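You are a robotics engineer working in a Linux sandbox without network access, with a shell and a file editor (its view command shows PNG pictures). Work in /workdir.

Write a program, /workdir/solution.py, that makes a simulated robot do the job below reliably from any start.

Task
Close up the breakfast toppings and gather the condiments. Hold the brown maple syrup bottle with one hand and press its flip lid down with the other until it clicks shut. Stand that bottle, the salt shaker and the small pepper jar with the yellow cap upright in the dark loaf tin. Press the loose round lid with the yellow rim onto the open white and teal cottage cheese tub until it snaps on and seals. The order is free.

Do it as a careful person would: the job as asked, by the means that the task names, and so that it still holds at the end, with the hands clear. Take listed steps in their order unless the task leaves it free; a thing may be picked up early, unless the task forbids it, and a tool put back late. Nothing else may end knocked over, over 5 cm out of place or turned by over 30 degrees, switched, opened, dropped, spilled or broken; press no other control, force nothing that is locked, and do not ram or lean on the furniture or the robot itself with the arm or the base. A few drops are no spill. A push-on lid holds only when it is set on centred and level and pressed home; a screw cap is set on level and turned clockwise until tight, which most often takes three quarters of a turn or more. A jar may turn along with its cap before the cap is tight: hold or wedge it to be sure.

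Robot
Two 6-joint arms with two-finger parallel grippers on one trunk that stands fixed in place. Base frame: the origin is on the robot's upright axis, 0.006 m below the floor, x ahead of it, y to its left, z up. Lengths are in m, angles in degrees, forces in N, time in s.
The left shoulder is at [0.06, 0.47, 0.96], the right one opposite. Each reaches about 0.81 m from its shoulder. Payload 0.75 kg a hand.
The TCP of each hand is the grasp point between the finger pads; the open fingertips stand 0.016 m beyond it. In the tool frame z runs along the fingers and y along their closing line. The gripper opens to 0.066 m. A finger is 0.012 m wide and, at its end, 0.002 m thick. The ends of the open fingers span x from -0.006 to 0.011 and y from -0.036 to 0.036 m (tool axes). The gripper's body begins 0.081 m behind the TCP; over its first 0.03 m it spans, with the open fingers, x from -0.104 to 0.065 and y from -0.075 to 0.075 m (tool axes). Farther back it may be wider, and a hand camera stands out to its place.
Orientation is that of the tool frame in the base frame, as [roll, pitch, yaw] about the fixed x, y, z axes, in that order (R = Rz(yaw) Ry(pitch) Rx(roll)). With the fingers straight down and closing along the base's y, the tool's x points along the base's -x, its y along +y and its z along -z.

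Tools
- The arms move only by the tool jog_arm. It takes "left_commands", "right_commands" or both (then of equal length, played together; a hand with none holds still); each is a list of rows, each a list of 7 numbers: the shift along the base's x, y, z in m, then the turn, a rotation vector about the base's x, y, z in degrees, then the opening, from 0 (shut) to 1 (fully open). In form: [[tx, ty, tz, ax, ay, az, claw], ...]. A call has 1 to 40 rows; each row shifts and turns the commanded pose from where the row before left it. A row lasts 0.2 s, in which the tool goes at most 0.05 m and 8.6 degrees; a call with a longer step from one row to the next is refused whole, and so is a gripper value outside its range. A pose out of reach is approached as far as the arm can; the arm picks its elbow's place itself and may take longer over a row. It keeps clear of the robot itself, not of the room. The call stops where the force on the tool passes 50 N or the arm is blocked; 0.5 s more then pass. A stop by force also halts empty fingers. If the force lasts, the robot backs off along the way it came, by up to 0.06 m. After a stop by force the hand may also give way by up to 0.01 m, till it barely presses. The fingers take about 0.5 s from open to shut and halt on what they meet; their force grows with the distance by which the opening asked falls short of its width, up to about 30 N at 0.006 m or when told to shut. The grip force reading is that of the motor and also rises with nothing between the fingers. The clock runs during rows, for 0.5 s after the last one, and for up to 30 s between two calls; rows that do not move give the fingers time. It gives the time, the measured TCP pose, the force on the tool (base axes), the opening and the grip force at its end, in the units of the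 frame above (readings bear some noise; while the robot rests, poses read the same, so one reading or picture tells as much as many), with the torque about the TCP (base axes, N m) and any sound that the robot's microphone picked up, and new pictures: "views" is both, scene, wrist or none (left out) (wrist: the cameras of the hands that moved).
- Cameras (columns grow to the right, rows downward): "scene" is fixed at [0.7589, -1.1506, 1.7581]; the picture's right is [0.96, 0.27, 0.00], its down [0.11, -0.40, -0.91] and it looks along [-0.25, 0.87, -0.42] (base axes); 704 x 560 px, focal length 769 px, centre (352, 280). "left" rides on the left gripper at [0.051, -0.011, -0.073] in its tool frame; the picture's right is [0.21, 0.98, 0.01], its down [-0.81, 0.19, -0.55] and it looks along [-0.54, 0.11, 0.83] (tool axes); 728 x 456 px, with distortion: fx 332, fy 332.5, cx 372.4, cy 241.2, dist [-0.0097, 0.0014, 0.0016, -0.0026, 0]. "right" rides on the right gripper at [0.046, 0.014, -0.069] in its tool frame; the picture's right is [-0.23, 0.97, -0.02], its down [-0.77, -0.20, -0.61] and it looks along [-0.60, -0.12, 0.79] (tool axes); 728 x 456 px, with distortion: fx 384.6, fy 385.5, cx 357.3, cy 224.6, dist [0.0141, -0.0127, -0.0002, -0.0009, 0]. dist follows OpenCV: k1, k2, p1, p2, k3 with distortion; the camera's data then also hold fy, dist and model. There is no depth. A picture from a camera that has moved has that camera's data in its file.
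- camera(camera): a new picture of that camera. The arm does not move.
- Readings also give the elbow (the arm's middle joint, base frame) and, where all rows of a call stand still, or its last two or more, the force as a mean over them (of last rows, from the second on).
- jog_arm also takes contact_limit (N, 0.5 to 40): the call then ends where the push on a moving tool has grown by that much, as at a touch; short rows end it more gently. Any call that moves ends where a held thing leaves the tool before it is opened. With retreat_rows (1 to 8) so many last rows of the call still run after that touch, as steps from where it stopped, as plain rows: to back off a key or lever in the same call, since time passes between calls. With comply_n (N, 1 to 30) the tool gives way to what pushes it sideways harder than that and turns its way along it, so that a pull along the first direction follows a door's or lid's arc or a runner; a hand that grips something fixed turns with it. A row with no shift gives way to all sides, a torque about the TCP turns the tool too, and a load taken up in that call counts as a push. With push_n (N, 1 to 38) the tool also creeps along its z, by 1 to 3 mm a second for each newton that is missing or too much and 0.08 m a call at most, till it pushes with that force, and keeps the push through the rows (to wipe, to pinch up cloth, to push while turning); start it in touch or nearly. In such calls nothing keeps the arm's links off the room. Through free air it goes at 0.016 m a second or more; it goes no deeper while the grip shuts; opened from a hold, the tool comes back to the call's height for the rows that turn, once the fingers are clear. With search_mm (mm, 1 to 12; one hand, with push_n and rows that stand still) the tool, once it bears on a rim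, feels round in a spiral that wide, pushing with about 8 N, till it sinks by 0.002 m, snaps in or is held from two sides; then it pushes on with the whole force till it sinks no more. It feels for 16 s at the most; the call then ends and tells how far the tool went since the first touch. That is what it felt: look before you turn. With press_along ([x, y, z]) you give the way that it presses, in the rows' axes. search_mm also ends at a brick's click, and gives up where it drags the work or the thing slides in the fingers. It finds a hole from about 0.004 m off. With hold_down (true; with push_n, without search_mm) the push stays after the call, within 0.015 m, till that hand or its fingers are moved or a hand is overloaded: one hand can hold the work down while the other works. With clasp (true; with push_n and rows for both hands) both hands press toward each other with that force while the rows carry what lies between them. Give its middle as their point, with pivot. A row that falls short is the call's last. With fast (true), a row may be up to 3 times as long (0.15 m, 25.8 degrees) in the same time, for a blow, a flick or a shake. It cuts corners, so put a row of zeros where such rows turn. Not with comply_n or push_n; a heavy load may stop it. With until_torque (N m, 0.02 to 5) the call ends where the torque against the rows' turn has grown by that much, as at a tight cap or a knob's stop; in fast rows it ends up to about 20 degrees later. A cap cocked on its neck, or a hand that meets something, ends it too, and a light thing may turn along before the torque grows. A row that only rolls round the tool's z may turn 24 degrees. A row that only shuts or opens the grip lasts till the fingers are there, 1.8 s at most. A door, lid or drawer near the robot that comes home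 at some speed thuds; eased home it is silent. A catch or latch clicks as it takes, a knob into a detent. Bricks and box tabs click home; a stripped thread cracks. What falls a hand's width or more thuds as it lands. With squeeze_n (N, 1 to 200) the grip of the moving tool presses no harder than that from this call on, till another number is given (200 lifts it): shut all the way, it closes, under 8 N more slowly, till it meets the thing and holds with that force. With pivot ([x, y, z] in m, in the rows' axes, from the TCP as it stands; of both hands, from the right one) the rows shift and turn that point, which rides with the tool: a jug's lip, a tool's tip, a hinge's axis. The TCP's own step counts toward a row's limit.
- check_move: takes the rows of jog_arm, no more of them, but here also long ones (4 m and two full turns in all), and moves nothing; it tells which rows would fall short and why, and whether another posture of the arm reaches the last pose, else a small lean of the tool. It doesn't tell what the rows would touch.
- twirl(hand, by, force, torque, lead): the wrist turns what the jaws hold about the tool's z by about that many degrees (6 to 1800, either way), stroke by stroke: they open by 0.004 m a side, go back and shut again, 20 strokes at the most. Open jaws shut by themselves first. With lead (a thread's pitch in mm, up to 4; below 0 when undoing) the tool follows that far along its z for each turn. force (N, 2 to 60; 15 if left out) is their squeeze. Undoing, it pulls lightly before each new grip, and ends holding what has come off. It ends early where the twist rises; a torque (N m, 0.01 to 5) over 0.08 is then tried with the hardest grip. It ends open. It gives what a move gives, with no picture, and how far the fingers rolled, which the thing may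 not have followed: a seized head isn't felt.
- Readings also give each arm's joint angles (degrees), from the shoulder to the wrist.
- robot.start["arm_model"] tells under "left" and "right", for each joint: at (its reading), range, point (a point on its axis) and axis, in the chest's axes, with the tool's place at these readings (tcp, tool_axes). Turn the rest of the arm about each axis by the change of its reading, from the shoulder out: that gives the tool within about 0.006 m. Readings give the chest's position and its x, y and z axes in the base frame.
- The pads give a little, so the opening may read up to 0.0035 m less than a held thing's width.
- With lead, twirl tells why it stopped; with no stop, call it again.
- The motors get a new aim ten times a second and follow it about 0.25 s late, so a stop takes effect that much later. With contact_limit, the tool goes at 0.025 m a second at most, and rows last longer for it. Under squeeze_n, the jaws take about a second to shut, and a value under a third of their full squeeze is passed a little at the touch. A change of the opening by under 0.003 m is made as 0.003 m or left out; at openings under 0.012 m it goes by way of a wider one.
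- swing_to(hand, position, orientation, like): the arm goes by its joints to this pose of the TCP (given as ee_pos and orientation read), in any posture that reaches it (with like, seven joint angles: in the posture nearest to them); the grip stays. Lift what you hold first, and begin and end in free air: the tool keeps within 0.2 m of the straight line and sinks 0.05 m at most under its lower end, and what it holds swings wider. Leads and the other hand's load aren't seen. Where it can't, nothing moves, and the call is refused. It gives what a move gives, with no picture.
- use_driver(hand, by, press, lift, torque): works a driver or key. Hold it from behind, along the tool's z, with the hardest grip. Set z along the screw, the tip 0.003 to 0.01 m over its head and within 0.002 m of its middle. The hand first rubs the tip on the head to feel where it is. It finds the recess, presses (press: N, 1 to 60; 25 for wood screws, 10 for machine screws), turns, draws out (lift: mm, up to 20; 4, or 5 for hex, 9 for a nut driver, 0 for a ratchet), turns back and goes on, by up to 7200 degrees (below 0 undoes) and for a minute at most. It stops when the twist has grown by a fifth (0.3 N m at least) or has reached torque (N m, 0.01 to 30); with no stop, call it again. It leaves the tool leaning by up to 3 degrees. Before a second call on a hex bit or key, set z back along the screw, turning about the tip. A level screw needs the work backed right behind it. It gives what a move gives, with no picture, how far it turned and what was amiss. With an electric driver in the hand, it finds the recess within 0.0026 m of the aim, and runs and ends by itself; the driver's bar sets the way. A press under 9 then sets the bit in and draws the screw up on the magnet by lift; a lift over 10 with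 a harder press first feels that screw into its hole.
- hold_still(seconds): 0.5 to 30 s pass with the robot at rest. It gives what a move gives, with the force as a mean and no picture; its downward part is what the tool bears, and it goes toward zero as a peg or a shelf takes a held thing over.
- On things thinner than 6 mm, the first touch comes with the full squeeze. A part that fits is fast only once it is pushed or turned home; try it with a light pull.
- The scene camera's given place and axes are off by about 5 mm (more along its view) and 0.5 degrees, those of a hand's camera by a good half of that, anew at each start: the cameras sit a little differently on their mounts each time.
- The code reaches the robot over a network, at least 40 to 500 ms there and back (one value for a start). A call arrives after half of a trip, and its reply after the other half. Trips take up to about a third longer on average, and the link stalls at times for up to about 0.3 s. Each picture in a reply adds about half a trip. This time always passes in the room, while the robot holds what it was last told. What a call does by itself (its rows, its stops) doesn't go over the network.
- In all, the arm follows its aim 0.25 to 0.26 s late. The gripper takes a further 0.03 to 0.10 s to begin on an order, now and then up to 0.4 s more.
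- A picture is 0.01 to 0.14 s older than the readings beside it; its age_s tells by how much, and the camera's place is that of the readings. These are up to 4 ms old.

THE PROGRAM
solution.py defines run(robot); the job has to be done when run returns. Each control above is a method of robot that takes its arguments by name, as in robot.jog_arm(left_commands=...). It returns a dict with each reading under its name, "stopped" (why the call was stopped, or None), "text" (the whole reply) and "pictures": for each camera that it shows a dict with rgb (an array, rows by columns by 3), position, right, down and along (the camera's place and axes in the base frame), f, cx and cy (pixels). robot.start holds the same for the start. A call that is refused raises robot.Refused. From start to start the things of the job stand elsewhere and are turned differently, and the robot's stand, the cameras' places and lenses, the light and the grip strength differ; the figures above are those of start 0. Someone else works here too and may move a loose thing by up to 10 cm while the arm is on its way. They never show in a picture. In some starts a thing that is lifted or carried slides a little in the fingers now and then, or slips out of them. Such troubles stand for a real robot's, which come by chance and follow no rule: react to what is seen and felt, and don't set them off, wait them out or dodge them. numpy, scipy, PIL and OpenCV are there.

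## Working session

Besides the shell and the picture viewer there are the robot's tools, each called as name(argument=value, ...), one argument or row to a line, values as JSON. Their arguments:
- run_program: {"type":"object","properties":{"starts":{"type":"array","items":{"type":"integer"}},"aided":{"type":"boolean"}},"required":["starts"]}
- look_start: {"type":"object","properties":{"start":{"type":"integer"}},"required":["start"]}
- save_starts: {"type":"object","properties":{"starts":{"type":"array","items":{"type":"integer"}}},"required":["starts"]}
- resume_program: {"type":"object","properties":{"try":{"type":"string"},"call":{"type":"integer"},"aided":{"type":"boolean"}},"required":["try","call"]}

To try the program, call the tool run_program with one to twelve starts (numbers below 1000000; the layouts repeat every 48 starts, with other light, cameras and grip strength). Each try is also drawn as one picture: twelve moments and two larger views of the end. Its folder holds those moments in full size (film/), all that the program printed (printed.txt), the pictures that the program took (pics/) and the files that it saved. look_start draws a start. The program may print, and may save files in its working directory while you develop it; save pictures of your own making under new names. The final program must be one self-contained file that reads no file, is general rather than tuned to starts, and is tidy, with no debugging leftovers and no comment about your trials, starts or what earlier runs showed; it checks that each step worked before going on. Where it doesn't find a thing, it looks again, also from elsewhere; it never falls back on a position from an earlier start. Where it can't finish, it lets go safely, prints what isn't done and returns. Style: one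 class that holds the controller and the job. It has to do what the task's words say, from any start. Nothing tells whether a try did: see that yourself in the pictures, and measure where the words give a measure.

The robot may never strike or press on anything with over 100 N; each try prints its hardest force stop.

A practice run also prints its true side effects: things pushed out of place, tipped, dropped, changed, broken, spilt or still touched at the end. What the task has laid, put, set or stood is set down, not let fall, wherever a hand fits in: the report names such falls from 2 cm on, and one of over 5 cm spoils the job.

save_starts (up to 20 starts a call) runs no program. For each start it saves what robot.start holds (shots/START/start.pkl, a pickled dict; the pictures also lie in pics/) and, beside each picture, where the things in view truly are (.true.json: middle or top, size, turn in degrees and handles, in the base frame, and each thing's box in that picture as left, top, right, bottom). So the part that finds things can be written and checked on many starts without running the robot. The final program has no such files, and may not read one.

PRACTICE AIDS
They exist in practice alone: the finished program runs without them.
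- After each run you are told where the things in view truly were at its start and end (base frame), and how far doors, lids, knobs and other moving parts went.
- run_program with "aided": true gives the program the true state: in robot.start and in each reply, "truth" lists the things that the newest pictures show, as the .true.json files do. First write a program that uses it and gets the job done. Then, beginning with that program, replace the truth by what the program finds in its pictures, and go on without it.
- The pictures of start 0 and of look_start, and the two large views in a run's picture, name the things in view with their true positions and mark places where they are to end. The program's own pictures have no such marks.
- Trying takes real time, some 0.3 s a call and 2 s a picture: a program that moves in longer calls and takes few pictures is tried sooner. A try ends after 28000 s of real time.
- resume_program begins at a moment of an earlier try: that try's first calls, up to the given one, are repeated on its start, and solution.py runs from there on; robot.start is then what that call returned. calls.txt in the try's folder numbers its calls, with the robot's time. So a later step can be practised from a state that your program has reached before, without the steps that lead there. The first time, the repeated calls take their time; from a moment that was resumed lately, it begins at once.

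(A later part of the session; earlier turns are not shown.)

```bash
cd /workdir/dev; cat parts/40_things.py
```

```text
#CONSTANTS

# Colours as ranges of log brightness, log red/green and log green/blue, relative to the counter.
COLOURS = {None: ((0, 0, 0), (0, 0, 0)), "white": ((0.0, -0.18, -0.16), (2, 0.06, 0.02)),
           "pale": ((-0.45, -0.15, -0.15), (0.35, 0.08, 0.05)), "grey": ((-2, -0.15, -0.15), (0.05, 0.1, 0.1)),
           "dark": ((-1.1, -0.08, -0.16), (-0.27, 0.08, 0.03)),
           "yellow": ((-0.5, -0.02, 0.25), (2, 0.25, 3)), "orange": ((-0.6, 0.2, 0.35), (2, 0.6, 3)),
           "brown": ((-1.0, 0.08, 0.03), (0, 0.5, 1))}

# Shapes as rings from the foot up: height, half length and half width in mm, squareness, whether the
# ring shows as an edge, and the colour from there to the next ring.
SHAPES = {
    "tin": ((2, 117, 52, 20, True, "dark"), (70, 130, 66, 20, False, None), (74, 134.7, 70, 16, True, None),
            (75.5, 126, 61.5, 24, True, "dark")),
    "bottle": ((2, 37, 23.5, 2.6, True, None), (45, 37.5, 23.5, 2.6, False, "brown"),
               (108, 38.8, 24.2, 2.6, False, "brown"), (157, 18.5, 18.5, 2, False, None),
               (164, 20, 20, 2, True, "orange"), (178, 20, 20, 2, True, "orange")),
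    "tub": ((1, 38.5, 38.5, 2, True, None), (15, 40, 40, 2, False, "white"), (118, 48.3, 48.3, 2, True, "white")),
    "lid": ((1, 52.2, 52.2, 2, True, "yellow"), (9, 52, 52, 2, True, "yellow"), (8.2, 41.5, 41.5, 2, True, None),
            (8.2, 36.5, 36.5, 2, True, "white")),
    "upturned lid": ((1, 52, 52, 2, True, "yellow"), (10, 52.2, 52.2, 2, True, None), (9.9, 50, 50, 2, False, None),
                     (2, 48, 48, 2, False, "yellow")),
    "jar": ((4, 22, 22, 2, True, None), (78, 22.8, 22.8, 2, False, None), (92, 21, 21, 2, True, "yellow"),
            (110.5, 20.3, 20.3, 2, True, "yellow")),
    "salt": ((3, 18, 18, 2, True, "pale"), (57, 17.5, 17.5, 2, True, "grey"), (74, 17.5, 17.5, 2, True, "grey"),
             (85, 17.8, 17.8, 2, True, None), (92, 9, 9, 2, False, None)),
    "flap": ((-4, 20, 20, 2, True, "orange"), (4, 20, 20, 2, True, "orange"))}
SHAPES["shut bottle"] = (*SHAPES["bottle"][:-1], (186.5, 20, 20, 2, True, "orange"))

# Half length, half width and height of the things, which grow with the workplace: these are their
# sizes on a counter of the height FULL_SCALE.
SIZES = {"tin": (0.1347, 0.07, 0.0755), "bottle": (0.0388, 0.0248, 0.1793), "tub": (0.0483, 0.0483, 0.1178),
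         "lid": (0.0528, 0.0528, 0.0103), "jar": (0.0232, 0.0232, 0.1115), "salt": (0.0227, 0.0227, 0.0948)}
FULL_SCALE, TIN_FLOOR = 0.928, 0.005
HINGE = np.array([0, 0.0199, 0.1803])
#FUNCTIONS

def mesh(thing):
    shut = thing.name == "bottle" and thing.flap < 10 * DEG
    return shape_mesh("shut " * int(shut) + "upturned " * thing.upturned + thing.name)


@cache
def shape_mesh(name):
    """Rings of points over a shape, with its normals and its directions round and up."""
    rings, circle = SHAPES[name], heading(np.arange(0.5, 40) * np.pi / 20)
    rings = ((rings[0][0], 1, 1, 2, False, rings[0][5]), *rings, (rings[-1][0], 1, 1, 2, False, None))
    loops = [(circle / np.linalg.norm(circle, power, axis=1)[:, None] * [x, y, 0] + z * UP) / 1000
             for z, x, y, power, _, _ in rings]
    rows = []
    for low, high, below, above in zip(loops, loops[1:], rings, rings[1:]):
        count = round(np.linalg.norm(high - low, axis=1).mean() / (0.004 + rings[1][1] / 12000))
        parts = [((step + 0.5) / count, False, below[5]) for step in range(count)]
        for part, crease, colour in parts + [(0, True, None)] * below[4] + [(1, True, None)] * above[4]:
            points = low + part * (high - low)
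            around = unit(np.roll(points, -1, 0) - np.roll(points, 1, 0))
            rows.append((points, np.cross(around, high - low), around, unit(high - low), crease, COLOURS[colour]))
    return [np.array(column) for column in zip(*rows)]


def outline(thing, eye):
    """What an eye sees of a thing, in the thing's own frame: edges with their directions, and spots
    with their colours."""
    points, normals, around, upward, crease, colour = mesh(thing)
    facing = (((eye - thing.position) @ thing.axes / thing.size - points) * normals).sum(2)
    onward = np.roll(facing, -1, 1)
    rim, front = (facing * onward < 0) & ~crease[:, None], (facing > 0) & crease[:, None]
    part = (facing[rim] / (facing[rim] - onward[rim]))[:, None]
    sides = points[rim] + part * (np.roll(points, -1, 1)[rim] - points[rim])
    creases, once = np.unique(points[front].round(5), axis=0, return_index=True)
    rows, columns = np.nonzero((facing > 0) & colour.any((1, 2))[:, None])
    chosen = np.linspace(0, len(rows) - 1, min(len(rows), 47)).astype(int)
    return (np.vstack([sides, creases]), np.vstack([upward[rim], around[front][once]]),
            points[rows[chosen], columns[chosen]], colour[rows[chosen]])


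def edge_layers(image):
    """Cosine and sine of twice the edges' direction, scaled by how much an edge stands out."""
    x, y = cv2.Scharr(image, -1, 1, 0, scale=1 / 32), cv2.Scharr(image, -1, 0, 1, scale=1 / 32)
    xx, yy, xy = (cv2.transform(both, np.ones((1, 3))) for both in (x * x, y * y, x * y))
    strength = 0.5 * (xx + yy) + blur(xx + yy, 2.5) + 0.03**2
    return blur(cv2.merge([(yy - xx) / strength, -2 * xy / strength]), 0.8)


def flap_pose(bottle, angle):
    """The middle and the axes of the bottle's flip lid when it stands open by an angle."""
    axes = bottle.axes @ rotation([-angle, 0, 0])
    return bottle.position + bottle.size[2] * (bottle.axes @ HINGE + axes @ [0, -0.0207, 0.0025]), axes


def changed(record, **changes):
    return SimpleNamespace(**{**vars(record), **changes})


def fit_of(thing):
    return thing.fit


def middle(thing):
    return thing.position + mesh(thing)[0][-1, 0, 2] / 2 * thing.size[2] * thing.axes[:, 2]


def tub_top(tub):
    return tub.position + tub.size[2] * SIZES["tub"][2] * UP


def tilt(thing):
    return np.arccos(np.clip(thing.axes[2, 2], -1, 1))


def moved(thing, shift=0.0, turn=np.eye(3), pivot=None):
    """A thing shifted, and turned about a pivot or its middle."""
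    pivot = middle(thing) if pivot is None else pivot
    return changed(thing, position=pivot + turn @ (thing.position - pivot) + shift, axes=turn @ thing.axes)

#INIT
        self.things = {}
        self.random = np.random.default_rng(0)
#BODY

    # ---------------------------------------------------------------- finding things

    def rate(self, thing, views, grain, positions, frames):
        """How well poses near a thing's own fit the pictures, seen `grain` metres to a pixel.

        Gives for each pose the summed fit and how many views' worth of the thing was in sight.
        """
        fit, sight = np.zeros((2, len(positions)))
        for view in views:
            limit = np.array(view.rgb.shape[1::-1])
            distance = np.linalg.norm(middle(thing) - view.position)
            corners = project(view, thing.position + mesh(thing)[0][::3, ::10] * thing.size @ thing.axes.T)
            if (sample(view.free, corners / 4) > distance).mean() < 0.2:
                continue
            edges, directions, spots, colours = outline(thing, view.position)
            pixels = project(view, positions[:, None] + np.vstack([edges, spots]) @ frames.swapaxes(-1, -2))
            ends = project(view, thing.position + np.array([edges, edges + 0.001 * directions]) * thing.size @ thing.axes.T)
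            slants = heading(2 * bearing(ends[1] - ends[0]))[:, :2]
            shrink = max(1.0, grain * view.lens[0, 0] / distance)
            low = np.clip(pixels.min(0).min(0) - 6 * shrink, 0, limit - 40).astype(int)
            high = np.clip(pixels.max(0).max(0) + 6 * shrink, low + 40, limit).astype(int)
            size = np.ceil((high - low) / shrink).astype(int)
            image = cv2.resize(view.rgb[low[1]:high[1], low[0]:high[0]], size, interpolation=cv2.INTER_AREA)
            image = np.log((blur(image / self.grey[view.camera], 0.6) + 0.15) / 1.15)
            seen, count = sample(view.free, pixels / 4) > distance, len(edges)
            pixels = (pixels - low + 0.5) * size / (high - low) - 0.5
            along = (sample(edge_layers(image), pixels[:, :count]) * slants).sum(2)
            fit += (along * seen[:, :count]).mean(1)
            sight += seen[:, :count].mean(1)
            if len(spots):
                red, green, blue = cv2.split(sample(image, pixels[:, count:]))
                tint = np.array([(red + green + blue) / 3, red - green, green - blue])
                inside = np.minimum(tint - colours.T[:, :1], colours.T[:, 1:] - tint).min(0)
                fit += 0.15 * (np.clip(inside / 0.04, -1, 1) * seen[:, count:]).mean(1)
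        return fit, sight

    def refine(self, thing, views, shift, turn, grains, stretch=0.0, pivot=None):
        """Improve a thing's pose and size by trying random changes of about the given sizes."""
        spread = np.r_[shift, turn, stretch, stretch]
        for grain in grains:
            centre = middle(thing) if pivot is None else pivot
            changes = self.random.normal(size=(60, 8)) * spread
            changes = np.vstack([changes, -changes])
            turns = Rotation.from_rotvec(changes[:, 3:6]).as_matrix()
            fit, _ = self.rate(thing, views, grain, centre + turns @ (thing.position - centre) + changes[:, :3],
                               turns @ thing.axes * thing.size * np.exp(changes[:, None, [6, 6, 7]]))
            best = changes[np.argsort(-fit)[:14]]
            step, spread = best.mean(0), 0.3 * spread + 0.7 * np.sqrt((best**2).mean(0))
            size = np.clip(thing.size * np.exp(step[[6, 6, 7]]), *np.array([0.88, 1.12]) * self.counter / FULL_SCALE)
            thing = changed(moved(thing, step[:3], rotation(step[3:6]), centre), size=size)
        return self.judge(thing, views)

    def judge(self, thing, views):
        fit, sight = self.rate(thing, views, 0.0015, thing.position[None], thing.axes * thing.size)
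        return changed(thing, fit=fit[0] / (sight[0] + 0.2 * max(len(views), 1)**0.5), sight=sight[0])

    def unhidden(self, views, thing):
        """The views with those parts struck out in which other things stand before a thing."""
        result = []
        for view in views:
            free = view.free.copy()
            for other in self.things.values():
                nearer = (np.linalg.norm((other.position - view.position)[:2])
                          < np.linalg.norm((thing.position - view.position)[:2]))
                if (other.position[2] > thing.position[2] + 0.08 or nearer and other.name not in (thing.name, "tin", "lid")
                        and thing.position[2] < other.position[2] + 0.08):
                    pixels = project(view, other.position + mesh(other)[0] * other.size @ other.axes.T)
                    cv2.fillConvexPoly(free, cv2.convexHull(np.int32(pixels.reshape(-1, 2) / 4)), 0)
            result.append(changed(view, free=free))
        return result

    def support(self, name, points):
        """The height at which a thing would rest at some points."""
        height = np.where(points @ self.inward > self.edge, self.counter, PLATFORM_TOP)
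        if name == "tin":
            return height
        tin = self.things["tin"]
        inside = (np.abs((points - tin.position) @ tin.axes) < tin.size * SIZES["tin"])[..., :2].all(-1)
        if name == "lid":
            top = tub_top(self.things["tub"])
            height = np.where(np.linalg.norm((points - top)[..., :2], axis=-1) < 0.035, top[2] - 0.004, height)
        return np.where(inside, self.counter + TIN_FLOOR, height)

    def search(self, thing, views, allowed, stretch=0.0):
        """The place among the allowed cells of the map where a thing fits best, resting as it does now."""
        length, width, height = SIZES[thing.name]
        grain = 0.002 + 0.045 * length
        yaws = np.linspace(0, np.pi, max(1, round(2 * (length - width) / grain - 2)), endpoint=False)
        if np.sin(tilt(thing)) > 0.2:
            grain = 0.0045
            yaws = np.arange(0, 2 * np.pi, 6 * grain / max(height, 2 * length))
        spots = level_grid(MAP_LOW, MAP_HIGH, 1.7 * grain, middle(thing)[2] - self.support(thing.name, middle(thing)))
        spots = spots[on_map(allowed, spots)]
        spots[:, 2] += self.support(thing.name, spots)
        tiles = spots[:, :2] // (0.04 + 14 * grain)
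        found = [self.judge(thing, views)]
        for tile in np.unique(tiles, axis=0):
            own, guesses = spots[(tiles == tile).all(1)], []
            clear = self.unhidden(views, moved(thing, own.mean(0) - middle(thing)))
            for yaw in yaws:
                guess = moved(thing, own.mean(0) - middle(thing), rot_z(yaw))
                positions = guess.position + own - own.mean(0)
                fit, sight = self.rate(guess, clear, grain, positions, guess.axes * thing.size)
                fit /= sight + 1
                guesses.append(changed(guess, position=positions[fit.argmax()], fit=fit.max()))
            found.append(max(guesses, key=fit_of))
        found.sort(key=fit_of, reverse=True)
        return max((self.fit_resting(guess, views, stretch, True) for guess in found[:8]
                    if guess.fit >= 0.6 * found[0].fit - 0.1), key=fit_of)

    def fit_resting(self, thing, views, stretch=0.0, turn=False):
        """Fit a thing where it rests: its place and, if asked, its size and how it is turned."""
        length, width, _ = SIZES[thing.name]
        turn = turn and (length != width or np.sin(tilt(thing)) > 0.2)
        return self.refine(thing, self.unhidden(views, thing), (0.004, 0.004, 0), (0, 0, turn * min(0.007 / length, 0.18)),
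                           np.geomspace(0.002 + 0.03 * length, 0.001, 9), stretch)

    def find_flap(self, bottle, views):
        """The bottle turned so that its hinge is where the open flip lid shows, with that lid's angle."""
        def flap(turn, angle, grain):
            guess = changed(bottle, axes=bottle.axes @ rot_z(turn * DEG), flap=angle * DEG)
            position, axes = flap_pose(guess, guess.flap)
            lid = changed(bottle, name="flap", position=position, axes=axes)
            fit, sight = self.rate(lid, views, grain, position[None], axes * lid.size)
            return fit[0] / (sight[0] + 0.3), turn, angle, guess

        _, turn, angle, _ = max(flap(turn, angle, 0.004) for turn in (0, 180) for angle in range(6, 151, 12))
        for step in (6, 3, 1.5):
            _, turn, angle, best = max(flap(turn + a * step, angle + b * step, 0.0005 * step)
                                         for a, b in product((-1, 0, 1), repeat=2))
        if angle < 12:
            return changed(bottle, flap=max(angle, 1) * DEG)
        return best

    def find_things(self):
        """Search the map's taken cells within the arms' reach for all things of the job."""
        grid = level_grid(MAP_LOW, MAP_HIGH, CELL, self.counter)
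        reach = np.min([np.linalg.norm((grid - SHOULDER[hand][0])[..., :2], axis=2) for hand in HANDS], 0)
        depth = CELL * ndimage.distance_transform_edt(ndimage.maximum_filter(self.clutter, 9))
        allowed = (reach < 0.78) & (grid @ self.inward > self.edge + 0.015) & (depth < 0.15)
        self.things = {}
        for name, (_, width, _) in SIZES.items():
            guess = SimpleNamespace(name=name, position=self.counter * UP + (self.edge + 0.01) * self.inward, axes=np.eye(3),
                                    size=np.full(3, self.counter / FULL_SCALE), flap=2.0 * (name == "bottle"), upturned=False)
            thing = self.search(guess, self.views, allowed & (depth > max(0.8 * width - 0.02, 0)),
                                0.04 if name == "salt" else 0.01)
            self.things[name] = changed(thing, usual=thing.fit)
            allowed &= np.linalg.norm(grid - thing.position, axis=2) > width + 0.01
        self.things["bottle"] = self.find_flap(self.things["bottle"], self.views)
```

```bash
cd /workdir/dev; cat parts/50_plan.py
```

```text
#CONSTANTS

# The top of the trunk's platform, its front and its half width.
PLATFORM_TOP, PLATFORM_FRONT, PLATFORM_SIDE = 0.833, 0.18, 0.6

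# The tilts at which things that have fallen come to rest: lying, or leaning on something.
FALLEN = {"salt": (93, 60, 30), "jar": (90, 60, 30), "bottle": (90, 65, 45, 25)}
#FUNCTIONS

def outside(*distances):
    """The distance to a box, given the distances beyond its faces along each axis."""
    distances = np.array(distances)
    return np.sqrt((np.maximum(distances, 0)**2).sum(0)) + np.minimum(distances.max(0), 0)


def distance_to(thing, points):
    x, y, z = np.moveaxis((points - thing.position) @ thing.axes / thing.size, -1, 0)
    length, width, height = SIZES[thing.name]
    if thing.name == "tin":
        wall = outside(np.abs(x) - length + 0.03, np.abs(y) - width + 0.03) - 0.03
        inner = np.interp(z, (0.005, height), (0.024, 0.009))
        return thing.size[0] * outside(np.maximum(wall, -inner - wall), z - height)
    if thing.name == "bottle":
        length, width = (np.interp(z, (0.108, 0.157), (half, 0.02)) for half in (length, width))
    distance = thing.size[0] * outside(np.hypot(np.maximum(np.abs(x) - length + width, 0), y) - width,
                                       np.abs(z - height / 2) - height / 2)
    if thing.name == "bottle" and thing.flap > 0:
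        centre, axes = flap_pose(thing, thing.flap)
        x, y, z = np.moveaxis((points - centre) @ axes, -1, 0)
        return np.minimum(distance, outside(np.hypot(x, y) - 0.022, np.abs(z) - 0.005))
    return distance


def skin(thing):
    """Points spread over a thing."""
    return thing.position + mesh(thing)[0][:, ::5].reshape(-1, 3) * thing.size @ thing.axes.T


def carried(thing, pose):
    """A thing that is given in the tool frame, in the base frame."""
    return changed(thing, position=pose[0] + pose[1] @ thing.position, axes=pose[1] @ thing.axes)


def in_tool(thing, pose):
    return changed(thing, position=(thing.position - pose[0]) @ pose[1], axes=pose[1].T @ thing.axes)


def strain(path):
    """A cost for postures near the joints' limits or with a straight wrist."""
    low = np.where(np.arange(6) == 4, 22 * DEG, JOINT_LOW)
    return 2 * np.exp(-np.minimum(path - low, JOINT_HIGH - path) / DEG / [5, 5, 10, 5, 7, 5]).sum(-1)


def squeeze(gap, scale=0.008):
    """A cost for passing close to something."""
    return 4 * np.exp(np.minimum(-gap / scale, 20))

#INIT
        self.load = dict.fromkeys(HANDS)
        self.clutter_gaps = {}
        self.doubts = set()
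#BODY

    # ---------------------------------------------------------------- planning moves

    def map_obstacles(self):
        """Keep the distances to what stands on the counter besides the things of the job."""
        grid = level_grid(MAP_LOW, MAP_HIGH, CELL, self.counter)
        foreign = grid @ self.inward > self.edge + 0.015
        for thing in self.things.values():
            foreign &= ~ndimage.binary_fill_holes(distance_to(thing, grid) < 0.035)
        for low, high in ((0.02, 0.04), (0.05, 0.07), (0.08, CLUTTER_HEIGHT)):
            taken = ndimage.binary_opening(foreign & (self.clutter > low), np.ones((5, 5)))
            self.clutter_gaps[high] = np.float32(CELL * ndimage.distance_transform_edt(~taken) - 0.015)

    def crowding(self, hand, path, opening, load=None, touch=(), other=None, scale=0.008):
        """For each posture, a cost for how near the arm and its load come to anything.

        The fingers may meet what `touch` names. `other` holds the balls of the other arm.
        """
        balls = np.array([self.arm_balls(hand, q, width)[:-4] for q, width in zip(path, np.broadcast_to(opening, len(path)))])
        if load:
            points = np.array([skin(carried(load, forward(self.shoulder[hand], q))) for q in path])
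            balls = np.concatenate([balls, np.pad(points, ((0, 0), (0, 0), (0, 1)))], 1)
        points, radii = balls[..., :3], balls[..., 3]
        x, y, z = np.moveaxis(points, -1, 0)
        gaps = {name: distance_to(thing, points) for name, thing in self.things.items()}
        gaps["counter"] = outside(self.edge - points @ self.inward, z - self.counter)
        gaps["platform"] = outside(x - PLATFORM_FRONT, np.abs(y) - PLATFORM_SIDE, z - PLATFORM_TOP)
        gaps["head"] = np.hypot(x + 0.19, y) - 0.1
        if other is not None:
            gaps["arm"] = (cdist(other[:, :3], points.reshape(-1, 3)) - other[:, 3:]).min(0).reshape(x.shape)
        for name in set(touch) & set(gaps):
            gaps[name][:, :2 * len(FINGER)] = 1
        clutter = np.min([outside(on_map(layer, points), z - self.counter - height)
                          for height, layer in self.clutter_gaps.items()], 0)
        return (squeeze((np.min(list(gaps.values()), 0) - radii).min(1), scale)
                + np.clip(2 - (clutter - radii).min(1) / 0.01, 0, 4))

    def trace(self, hand, poses):
        """The postures for a row of tool poses, or None unless the arm passes smoothly through them."""
        path = []
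        for position, axes in poses:
            q = inverse(self.shoulder[hand], position, axes)
            if q is None or q[4] < 15 * DEG or (path and np.abs(q - path[-1]).max() > 50 * DEG):
                return None
            path.append(q)

    def balls(self, hand):
        return self.arm_balls(hand, self.posture(hand), self.reading[hand + "_width"])

    def way_cost(self, hand, path):
        """The cost of a free move: its length, its nearness to things, a load that tilts or leaves the counter."""
        load, path = self.load[hand], np.array(path)
        cost = self.crowding(hand, path, max(self.opening[hand], self.reading[hand + "_width"]), load,
                             other=self.balls(OTHER[hand]), scale=0.012)
        cost = cost + 10 * np.maximum(cost - 3, 0) + 0.2 * strain(path)
        if load:
            positions, frames = map(np.array, zip(*(forward(self.shoulder[hand], q) for q in path)))
            cost += np.interp(positions @ self.inward - self.edge, (-0.03, 0.05), (0.4, 0))
            if load.name != "lid":
                cost += (np.linalg.norm(frames @ self.pose(hand)[1][2] - UP, axis=1) / 0.45)**4
        return (cost + 0.05).sum()

    def go(self, hand, goal):
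        """Move freely to a posture: up and in as far as needed, across, and down again."""
        start, step = self.posture(hand), 0.025 if self.load[hand] else 0.04
        ends = []
        for q in (start, goal):
            position = forward(self.shoulder[hand], q)[0]
            paths = (self.straight_path(hand, q, position + rise * UP - back * heading(q[0]), step=0.025)
                     for rise, back in product((0, 0.05, 0.1, 0.16, 0.24), (0, 0.07, 0.15)))
            ends.append([(self.way_cost(hand, path), path) for path in paths if path])
        best, route = np.inf, None
        for (leave, out), (arrive, back) in sorted(product(*ends), key=lambda pair: pair[0][0] + pair[1][0]):
            if leave + arrive < best:
                across = self.joint_path(hand, out[-1], back[-1], step)
                if leave + arrive + 0.05 * len(across) < best:
                    cost = leave + arrive + self.way_cost(hand, across)
                    if cost < best:
                        best, route = cost, out + across + back[::-1] + [goal]
        require(best < 80, "no free way for the arm")
        self.move(hand, route, rest=1)

    def move(self, hand, path, **options):
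        """Follow a path to its end. A thing that leaves the fingers stops it only if it is a load."""
        require(path, "a move is out of reach")
        for _ in range(3):
            if self.follow({hand: path}, **options):
                return
            reason = self.reading["stopped"] or "out of reach"
            require(not self.load[hand] and "left the tool" in reason, f"a move fell short: {reason}")
            gaps = np.abs(np.array(path) - self.posture(hand)).max(1)
            if gaps[-1] < 2 * DEG:
                return
            path = path[gaps.argmin():]

    def line(self, hand, position, axes=None, step=0.015, tolerance=None):
        """Move the tool in a straight line."""
        path = self.straight_path(hand, self.posture(hand), position, axes, step)
        self.move(hand, path, rest=2 if tolerance else 0)
        if tolerance:
            self.settle(hand, path[-1], tolerance)

    def park(self, hand):
        home = inverse(SHOULDER[hand], SHOULDER[hand][0] + [0.22, 0, 0.27], tool_axes(0, 10 * DEG))
        if np.abs(self.posture(hand) - home).max() > 5 * DEG:
            self.go(hand, home)

    # ---------------------------------------------------------------- looking again

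    def viewpoints(self, hand, target, distance, count):
        """Postures from which a hand's camera sees a point from different sides, with their costs."""
        options, radial = [], bearing(target - SHOULDER[hand][0])
        sight = unit([0, 0, 0.03] - self.mount[hand])
        for turn, lean, roll, far in self.random.uniform((-1.3, 0, -2.8, 0), (1.3, 1.2, 2.8, 1), (400, 4)):
            axes = tool_axes(radial + turn, lean, roll)
            path = self.trace(hand, [(target - axes @ (self.mount[hand] + (distance + 0.4 * far**3) * sight), axes)])
            if path is not None:
                slant = np.arccos(-(axes @ sight)[2])
                options.append((6 * far**3 + (abs(slant - 0.55) / 0.35)**3, path[0], axes @ sight))
        if not options:
            return []
        costs, postures, sights = map(np.array, zip(*options))
        costs += strain(postures) + self.crowding(hand, postures, OPENING, scale=0.03)**3
        chosen, q = [], self.posture(hand)
        for _ in range(count):
            best = (costs + 0.3 * np.abs(postures - q).max(1)).argmin()
            q = postures[best]
            chosen.append((costs[best], q))
            costs += 3 * np.maximum(1 - np.linalg.norm(sights - sights[best], axis=1) / 0.8, 0)
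        return [option for option in chosen if option[0] < 15]

    def look_at(self, target, distance=0.25, count=2, hand=None):
        """Picture a point from several sides."""
        hand = hand or min(HANDS, key=lambda hand: np.linalg.norm(target - SHOULDER[hand][0]))
        views = []
        self.opening[hand] = OPENING
        for _, q in self.viewpoints(hand, target, distance, count):
            self.go(hand, q)
            views += self.take_pictures([hand], scene=not views)
        return views

    def search_near(self, thing, views, radius):
        """Search for a thing round the place where it is thought to be."""
        grid = level_grid(MAP_LOW, MAP_HIGH, CELL, middle(thing)[2])
        solid = (grid @ self.inward > self.edge) | (np.abs(grid[..., :2]) < (PLATFORM_FRONT, PLATFORM_SIDE)).all(2)
        return self.search(thing, views, solid & (np.linalg.norm(grid - middle(thing), axis=2) < radius))

    def notice(self, views):
        """Follow things that the pictures show to have moved. Tells whether there are any."""
        noticed = False
        for name, thing in self.things.items():
            here = self.fit_resting(thing, views)
            if here.sight > 0.5 and here.fit < 0.6 * thing.usual:
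                found = self.search_near(thing, self.unhidden(views, thing), 0.12)
                before = self.judge(found, [view for view in self.views[:3] if view.camera == "scene"])
                if (found.fit > max(0.7 * thing.usual, here.fit + 0.15, before.fit + 0.12)
                        and np.linalg.norm(found.position - thing.position) > 0.008):
                    self.things[name], noticed = found, True
                    self.doubts.add(name)
        return noticed

    def locate(self, name, hand=None):
        """Find a thing anew from near by. If it is not there, look farther round and for it lying."""
        self.doubts.discard(name)
        thing, views = self.things[name], []
        guesses = [thing]
        for radius, distance, count in ((0.03, 0.24, 2), (0.15, 0.3, 3), (0.33, 0.38, 3)):
            views += self.look_at(middle(thing), distance, count, hand)
            found = max((self.search_near(guess, views, radius) for guess in guesses), key=fit_of)
            if found.fit > (0.6 if self.in_tin(found) else 0.75) * thing.usual:
                if name in FALLEN and tilt(found) > 0.2:
                    found = self.refine(found, views, [0.002] * 3, [0.05] * 3, np.geomspace(0.003, 0.001, 12))
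                self.things[name] = self.find_flap(found, views) if found.flap else found
                self.notice(views)
                return
            foot = np.r_[middle(thing)[:2], self.support(name, middle(thing))]
            guesses = [changed(thing, position=foot + thing.size[0] * SIZES[name][1] * np.sin(angle * DEG) * UP
                               - SIZES[name][2] / 2 * np.sin(angle * DEG) * heading(np.pi / 2), axes=rotation([-angle * DEG, 0, 0]))
                       for angle in (0, *FALLEN.get(name, ()))]
            if name == "lid":
                guesses = [changed(guesses[0], upturned=upturned) for upturned in (False, True)]
        raise RuntimeError(f"the {name} is not to be seen")
```

```bash
cd /workdir/dev; cat parts/60_carry.py parts/70_flap.py
```

```text
#CONSTANTS

# Where things are gripped: the height, the width there, the leans of the tool, and the step between
# the sides from which it may come.
GRIPS = {"jar": ((0.072, 0.046, range(0, 76, 15), 20),), "salt": ((0.068, 0.037, range(0, 76, 15), 20),),
         "bottle": ((0.1, 0.0495, (50, 60, 70, 80), 180), (0.169, 0.04, range(0, 76, 15), 20))}
PAD = 0.009
#FUNCTIONS

def grip_pose(thing, grip, back=0.0, rise=0.0):
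    """The tool's pose for a grip on a thing, drawn back along itself or raised."""
    axes = thing.axes @ tool_axes(grip.side, grip.lean, grip.roll)
    point = thing.position + grip.height * thing.size[2] * thing.axes[:, 2]
    return point + rise * UP - (PAD + back) * axes[:, 2], axes


def righting(axes):
    """The shortest turn that sets some axes upright."""
    across = np.cross(axes[:, 2], UP)
    return across / np.sinc(np.arccos(min(axes[2, 2], 1.0)) / np.pi)


def stand_off(thing, grip):
    """How far the tool has to be drawn back for the fingers to be clear of a thing."""
    length, _, height = SIZES[thing.name]
    return 0.025 + min((height - grip.height) / max(np.cos(grip.lean), 0.1), length / max(np.sin(grip.lean), 0.1))


def pair_cost(pick, place):
    """The cost of two like grips; endless where the wrist would have to roll the long way round."""
    return pick.cost + place.cost if abs(pick.path[0, 5] - place.path[0, 5]) < 160 * DEG else np.inf

#INIT
        self.put_back = None
#BODY

    # ---------------------------------------------------------------- carrying things

    def lift_height(self, thing):
        return SIZES["tin"][2] * thing.size[2] + 0.02 if self.in_tin(thing) else 0.03

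    def in_tin(self, thing):
        return self.support(thing.name, middle(thing)) == self.counter + TIN_FLOOR

    def grips(self, thing, hands=HANDS, wanted=None):
        """The usable grips on a thing as it stands. Grips that hold it alike have the same key."""
        known, self.things = self.things, {**self.things, thing.name: thing}
        found, lift = {}, self.lift_height(thing)
        for hand, (height, width, leans, step), roll in product(hands, GRIPS[thing.name], (0, 180)):
            for lean, side in product(leans, range(0, 360, step)):
                key = (hand, height, lean, roll, side * (thing.name == "bottle"))
                if wanted is not None and key not in wanted:
                    continue
                grip = SimpleNamespace(hand=hand, height=height, width=width * thing.size[0], thing=thing,
                                       side=side * DEG, lean=lean * DEG, roll=roll * DEG)
                path = self.trace(hand, (grip_pose(thing, grip, *offset) for offset in (
                    (0, lift), (0, 0), (stand_off(thing, grip) / 2, 0), (stand_off(thing, grip), 0))))
                if path is not None:
                    grip.path = path
                    grip.cost = (strain(path).max() + 0.3 * (lean / 45 - 0.7)**2
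                                 + self.crowding(hand, path, grip.width + 0.018, touch=[thing.name]).max())
                    if grip.cost < (found[key].cost if key in found else 7):
                        found[key] = grip
        self.things = known
        return found

    def standing_cost(self, thing):
        """A cost for how near a thing would stand to others."""
        points = skin(thing)
        gap = min(distance_to(other, points).min() for other in self.things.values() if other.name != thing.name)
        return squeeze(gap, 0.006 if self.in_tin(thing) else 0.015)

    def free_stands(self, thing, yaws):
        """Poses between the arms in which a thing may be stood for a while, with their costs."""
        along = np.cross(UP, self.inward)
        spots = [(self.edge + depth) * self.inward + side * along + self.counter * UP
                 for depth, side in product((0.055, 0.1, 0.145), np.arange(-0.25, 0.26, 0.05))]
        spots = [(8 * max(np.linalg.norm(spot - SHOULDER[hand][0]) - 0.5 for hand in HANDS), spot) for spot in spots
                 if min(on_map(layer, spot) for layer in self.clutter_gaps.values()) > 0.05]
        spots += [(4, np.array([PLATFORM_FRONT - 0.06, y, PLATFORM_TOP])) for y in (-0.06, 0.06)]
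        stands = [(cost, changed(thing, position=spot, axes=rot_z(yaw))) for (cost, spot), yaw in product(spots, yaws)]
        stands = [(cost + 3 * self.standing_cost(stand), stand) for cost, stand in stands if not self.in_tin(stand)]
        return sorted((option for option in stands if option[0] < 6), key=first)

    def best_carry(self, picks, goals):
        """The cheapest pair of like grips on a thing where it is and at one of its goals."""
        best = (np.inf, None, None)
        for cost, goal in sorted(goals, key=first):
            wanted = {key for key, pick in picks.items() if cost + pick.cost + 0.3 < best[0]}
            for key, place in self.grips(goal, {key[0] for key in wanted}, wanted).items():
                best = min(best, (cost + pair_cost(picks[key], place), picks[key], place), key=first)
        return best

    def plan_carry(self, name, goals):
        """Grips that take a thing to a goal, or else to a stand from which it can go on."""
        thing = self.things[name]
        picks = self.grips(thing)
        best = self.best_carry(picks, goals)
        if best[0] > 6:
            places = {}
            for cost, goal in sorted(goals, key=first)[:24]:
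                for key, place in self.grips(goal).items():
                    places[key] = min(places.get(key, np.inf), cost + place.cost)
            floor = 3 + min(places.values(), default=np.inf) + min((pick.cost for pick in picks.values()), default=np.inf)
            for cost, stand in self.free_stands(thing, np.arange(8 if name == "bottle" else 1) * 45 * DEG)[:40]:
                if floor + cost + 1 < best[0]:
                    grips = self.grips(stand)
                    onward = min((grip.cost + places.get(key, np.inf) for key, grip in grips.items()), default=np.inf)
                    for key in grips.keys() & picks.keys():
                        total = 3 + cost + pair_cost(picks[key], grips[key]) + onward
                        best = min(best, (total, picks[key], grips[key]), key=first)
        require(best[1], f"no grip takes the {name} to its place")
        return best

    def confirm(self, name, hand):
        """Check from close by that nothing was moved, and give the thing as this hand's camera sees it."""
        thing, views = self.things[name], self.take_pictures([hand], scene=True)
        require(not self.notice(views), "something was moved")
        seen = self.fit_resting(thing, [view for view in views if view.camera == hand])
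        shift = seen.position - thing.position
        require(seen.sight < 0.4 or seen.fit > 0.4 * thing.usual and np.linalg.norm(shift) < 0.015,
                f"the {name} is not where it was")
        self.things[name] = moved(thing, np.clip(2 * seen.sight - 0.6, 0, 1) * shift)
        return self.things[name]

    def grasp(self, grip):
        hand, name = grip.hand, grip.thing.name
        self.park(OTHER[hand])
        self.opening[hand] = OPENING
        self.go(hand, grip.path[-1])
        thing = self.confirm(name, hand)
        self.opening[hand] = min(grip.width + 0.02, OPENING)
        self.line(hand, *grip_pose(thing, grip, stand_off(thing, grip) - 0.01), tolerance=0.002)
        self.line(hand, *grip_pose(thing, grip), step=0.01, tolerance=0.0012)
        width = self.set_fingers(hand, 0)
        require(abs(width - grip.width) < 0.009, f"the fingers missed the {name}")

    def release(self, hand, back):
        """Open the fingers a little and draw them back."""
        self.load[hand] = None
        self.set_fingers(hand, self.reading[hand + "_width"] + 0.018)
        position, axes = self.pose(hand)
        self.line(hand, position - back * axes[:, 2], step=0.01)

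    def check_load(self, hand):
        """Measure how the carried thing sits in the fingers, in case it has slid."""
        views = self.take_pictures([hand], scene=True)
        load, (position, axes), pads = self.load[hand], self.pose(hand), np.array([0, 0, PAD])
        require(self.reading[hand + "_width"] > 0.002, f"the {load.name} slipped out")
        require(not self.notice(views), "something was moved")
        views = [changed(view, position=(view.position - position) @ axes, axes=axes.T @ view.axes) for view in views]

        def slide(fit):
            return np.linalg.norm(skin(fit) - skin(load), axis=1).max()

        fits = (self.refine(moved(load, 0, rot_y(turn), pads), views, (0.005, 0.001, 0.005), (0.01, 0.08, 0.01),
                            np.geomspace(0.003, 0.0006, 14), pivot=pads) for turn in (0, 0, -0.35, 0.35))
        best = max(fits, key=lambda fit: fit.fit - 2 * slide(fit))
        if best.fit > max(0.5 * load.usual, self.judge(load, views).fit + 0.05) and slide(best) > 0.005:
            self.load[hand] = best

    def set_down(self, place):
        """Stand the carried thing upright where a grip has it, and see that it stays there."""
        hand, goal = place.hand, place.thing
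        self.go(hand, place.path[0])
        self.check_load(hand)
        axes, load = grip_pose(goal, place)[1], self.load[hand]
        axes = rotation(righting(axes @ load.axes)) @ axes
        position = goal.position - axes @ load.position
        self.line(hand, position + self.lift_height(goal) * UP, axes, tolerance=0.003)
        self.line(hand, position + 0.012 * UP, axes, step=0.012, tolerance=0.002)
        self.line(hand, position - 0.003 * UP, axes, step=0.004)
        self.things[goal.name] = goal
        self.release(hand, stand_off(goal, place))
        self.placed.add(goal.name)
        self.locate(goal.name, hand)

    def pick_up(self, pick):
        self.grasp(pick)
        self.placed.discard(pick.thing.name)
        thing = self.things.pop(pick.thing.name)
        self.load[pick.hand] = in_tool(thing, self.pose(pick.hand))
        return thing

    def carry(self, name, goals):
        """Take a thing one stage towards the best of its goals."""
        _, pick, place = self.plan_carry(name, goals)
        thing = self.pick_up(pick)
        self.put_back = partial(self.set_down, pick)
        self.line(pick.hand, *grip_pose(thing, pick, rise=self.lift_height(thing)), step=0.008)
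        self.set_down(place)

    def plan_righting(self, thing):
        """A grip on a fallen thing, and the stages in which it is tipped up over its foot."""
        side, (height, width, _, _) = bearing(-thing.axes[2]), GRIPS[thing.name][-1]
        pivot = thing.position + thing.size[0] * SIZES[thing.name][1] * thing.axes @ heading(side)
        ways = []
        for swing, x, y in product(range(-180, 181, 45), *[(0, -0.03, 0.03)] * 2):
            stages = [moved(thing, part * np.array([x, y, 0]), rot_z(part**1.5 * swing * DEG) @ rotation(part * righting(thing.axes)), pivot)
                      for part in np.linspace(0, 1, 10)]
            ground = self.support(thing.name, stages[-1].position + 0.035 * heading(np.arange(6.0)))
            if np.ptp(ground) == 0:
                stages[-1].position[2] = ground[0]
                ways.append((max(map(self.standing_cost, stages[5:])) + abs(swing) / 120 + 300 * height * np.hypot(x, y), stages))
        best = (np.inf, None, None)
        for (cost, stages), hand, lean, roll in product(sorted(ways, key=first), HANDS, range(30, 106, 15), (0, 180)):
            if cost < best[0]:
                grip = SimpleNamespace(hand=hand, height=height, width=width * thing.size[0], thing=thing, side=side, lean=lean * DEG, roll=roll * DEG)
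                back = stand_off(thing, grip)
                poses = [grip_pose(thing, grip, back), *(grip_pose(stage, grip) for stage in stages), grip_pose(stages[-1], grip, back), grip_pose(stages[-1], grip, rise=self.lift_height(stages[-1]))]
                cost += self.steps_cost(hand, [(*pose, grip.width + 0.012) for pose in poses], [thing.name])
                if cost < best[0]:
                    best = (cost, changed(grip, path=self.trace(hand, poses)[::-1]), stages)
        require(best[0] < 30, f"the {thing.name} cannot be stood up")
        return best

    def stand_up(self, name):
        _, grip, stages = self.plan_righting(self.things[name])
        self.pick_up(grip)
        self.put_back = None
        for stage in stages[1:]:
            self.line(grip.hand, *grip_pose(stage, grip, rise=0.003), step=0.008)
        self.set_down(changed(grip, thing=stages[-1]))

    def slots(self, name):
        """Poses of a thing in the tin, with costs that fill the tin from its far end."""
        tin, thing = self.things["tin"], self.things[name]
        away = min((tin.position - SHOULDER[hand][0] for hand in HANDS), key=np.linalg.norm)
        axes = tin.axes if away @ tin.axes[:, 0] > 0 else tin.axes @ rot_z(np.pi)
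        yaws, sides = (range(0, 360, 20), [0]) if name == "bottle" else ([0], [-0.01, 0, 0.01])
        later = sum(other != name and not self.in_tin(self.things[other]) for other in GRIPS)
        slots = []
        for x, y, yaw in product(np.arange(0.072, 0.058 * later - 0.075, -0.012), sides, yaws):
            slot = changed(thing, position=tin.position + axes @ (tin.size * [x, y, TIN_FLOOR]), axes=axes @ rot_z(yaw * DEG))
            cost = self.standing_cost(slot)
            if cost < 2:
                slots.append((2 * cost + 30 * (0.072 - x) * (later > 0), slot))
        return sorted(slots, key=first)[:60]
#CONSTANTS

# The way of the fingertips that shuts the flip lid: behind and above its hinge.
SWEEP = ((0.058, 0.045), (0.058, -0.004), (0.036, 0.002), (0.018, 0.018), (0.0, 0.028), (-0.016, 0.026), (-0.026, 0.02),
         (-0.029, 0.014))
#FUNCTIONS

def sweep_poses(bottle, stance):
    axes = bottle.axes @ stance
    return [(bottle.position + bottle.axes @ (HINGE * bottle.size[2] + [0, y * bottle.size[2], z])
             - FINGERTIP * axes[:, 2], axes) for y, z in SWEEP]

#BODY

    # ---------------------------------------------------------------- the bottle's flip lid

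    def plan_shutting(self, bottle):
        """The cheapest grip on the bottle with a stance in which the other hand shuts its lid."""
        holds = self.grips(bottle, wanted=set(product(HANDS, *zip(GRIPS["bottle"][0][:1]), GRIPS["bottle"][0][2], (0, 180), (0, 180))))
        holds = sorted(holds.values(), key=lambda grip: grip.cost)
        known, self.things = self.things, {**self.things, "bottle": bottle}
        best = (np.inf, None, None)
        for hand, turn, lean, roll in product({OTHER[grip.hand] for grip in holds}, range(-45, 46, 15), (35, 45, 55, 65), (0, 180)):
            stance = tool_axes((turn - 90) * DEG, lean * DEG, roll * DEG)
            ramp = np.arctan2(-stance[1, 2], -stance[2, 2]) - roll / 15 * DEG
            path = self.trace(hand, sweep_poses(bottle, stance)) if ramp > bottle.flap - 112 * DEG else None
            if path is not None:
                for hold in holds:
                    cost = hold.cost + strain(path).max() + (turn / 45)**2 + (lean / 50)**4
                    if hold.hand != hand and cost < best[0]:
                        other = self.arm_balls(hold.hand, hold.path[1], hold.width)
                        cost += self.crowding(hand, path, 0, touch=["bottle"], other=other).max()
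                        best = min(best, (cost, hold, stance), key=first)
        self.things = known
        return best

    def push(self, hand, force, towards=None, rest=3):
        """Bear down with the fingertips, at rest or on a level way."""
        path = [] if towards is None else self.straight_path(
            hand, self.posture(hand), np.r_[towards[:2], self.pose(hand)[0][2]], step=0.008)
        self.follow({hand: path or []}, rest, push_n=force, press_along=[0, 0, -1])

    def press(self, hand):
        """Press down ever harder until something clicks, and tell whether it did.

        The arm relaxes before it rises, so that the fingertips drag nothing along.
        """
        for force in (12, 22, 30, 35):
            self.push(hand, force, rest=18)
            clicked = "click" in self.heard or "snap" in self.heard
            if clicked:
                break
        self.push(hand, 12, rest=12)
        self.push(hand, 1, rest=18)
        self.line(hand, self.pose(hand)[0] + 0.04 * UP, tolerance=0.008)
        return clicked

    def shut_bottle(self):
        """Hold the bottle where both hands reach it, swing its lid over and press it until it clicks."""
        bottle = self.things["bottle"]
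        cost, hold, stance = self.plan_shutting(bottle)
        if cost > 4:
            goals, least = [], cost - 2
            for own, stand in self.free_stands(bottle, np.arange(-40, 221, 20) * DEG):
                if own < least:
                    goals.append((own + self.plan_shutting(stand)[0], stand))
                    least = min(least, goals[-1][0])
            if least < cost - 2:
                self.carry("bottle", [(2 * own, stand) for own, stand in goals if own < min(least + 2, cost - 2)])
                return
        require(hold, "the bottle cannot be reached with both hands")
        self.grasp(hold)
        hand = OTHER[hold.hand]
        self.opening[hand] = 0.03
        self.go(hand, self.trace(hand, sweep_poses(bottle, stance))[0])
        bottle = self.confirm("bottle", hand)
        self.set_fingers(hand, 0)
        self.heard = ""
        for position, axes in sweep_poses(bottle, stance)[1:]:
            self.line(hand, position, axes, step=0.006)
        if self.press(hand) or bottle.flap < 4 * DEG:
            self.things["bottle"] = changed(bottle, flap=0)
        self.park(hand)
        self.release(hold.hand, stand_off(bottle, hold))
        require(self.things["bottle"].flap == 0, "the flip lid did not click")
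```

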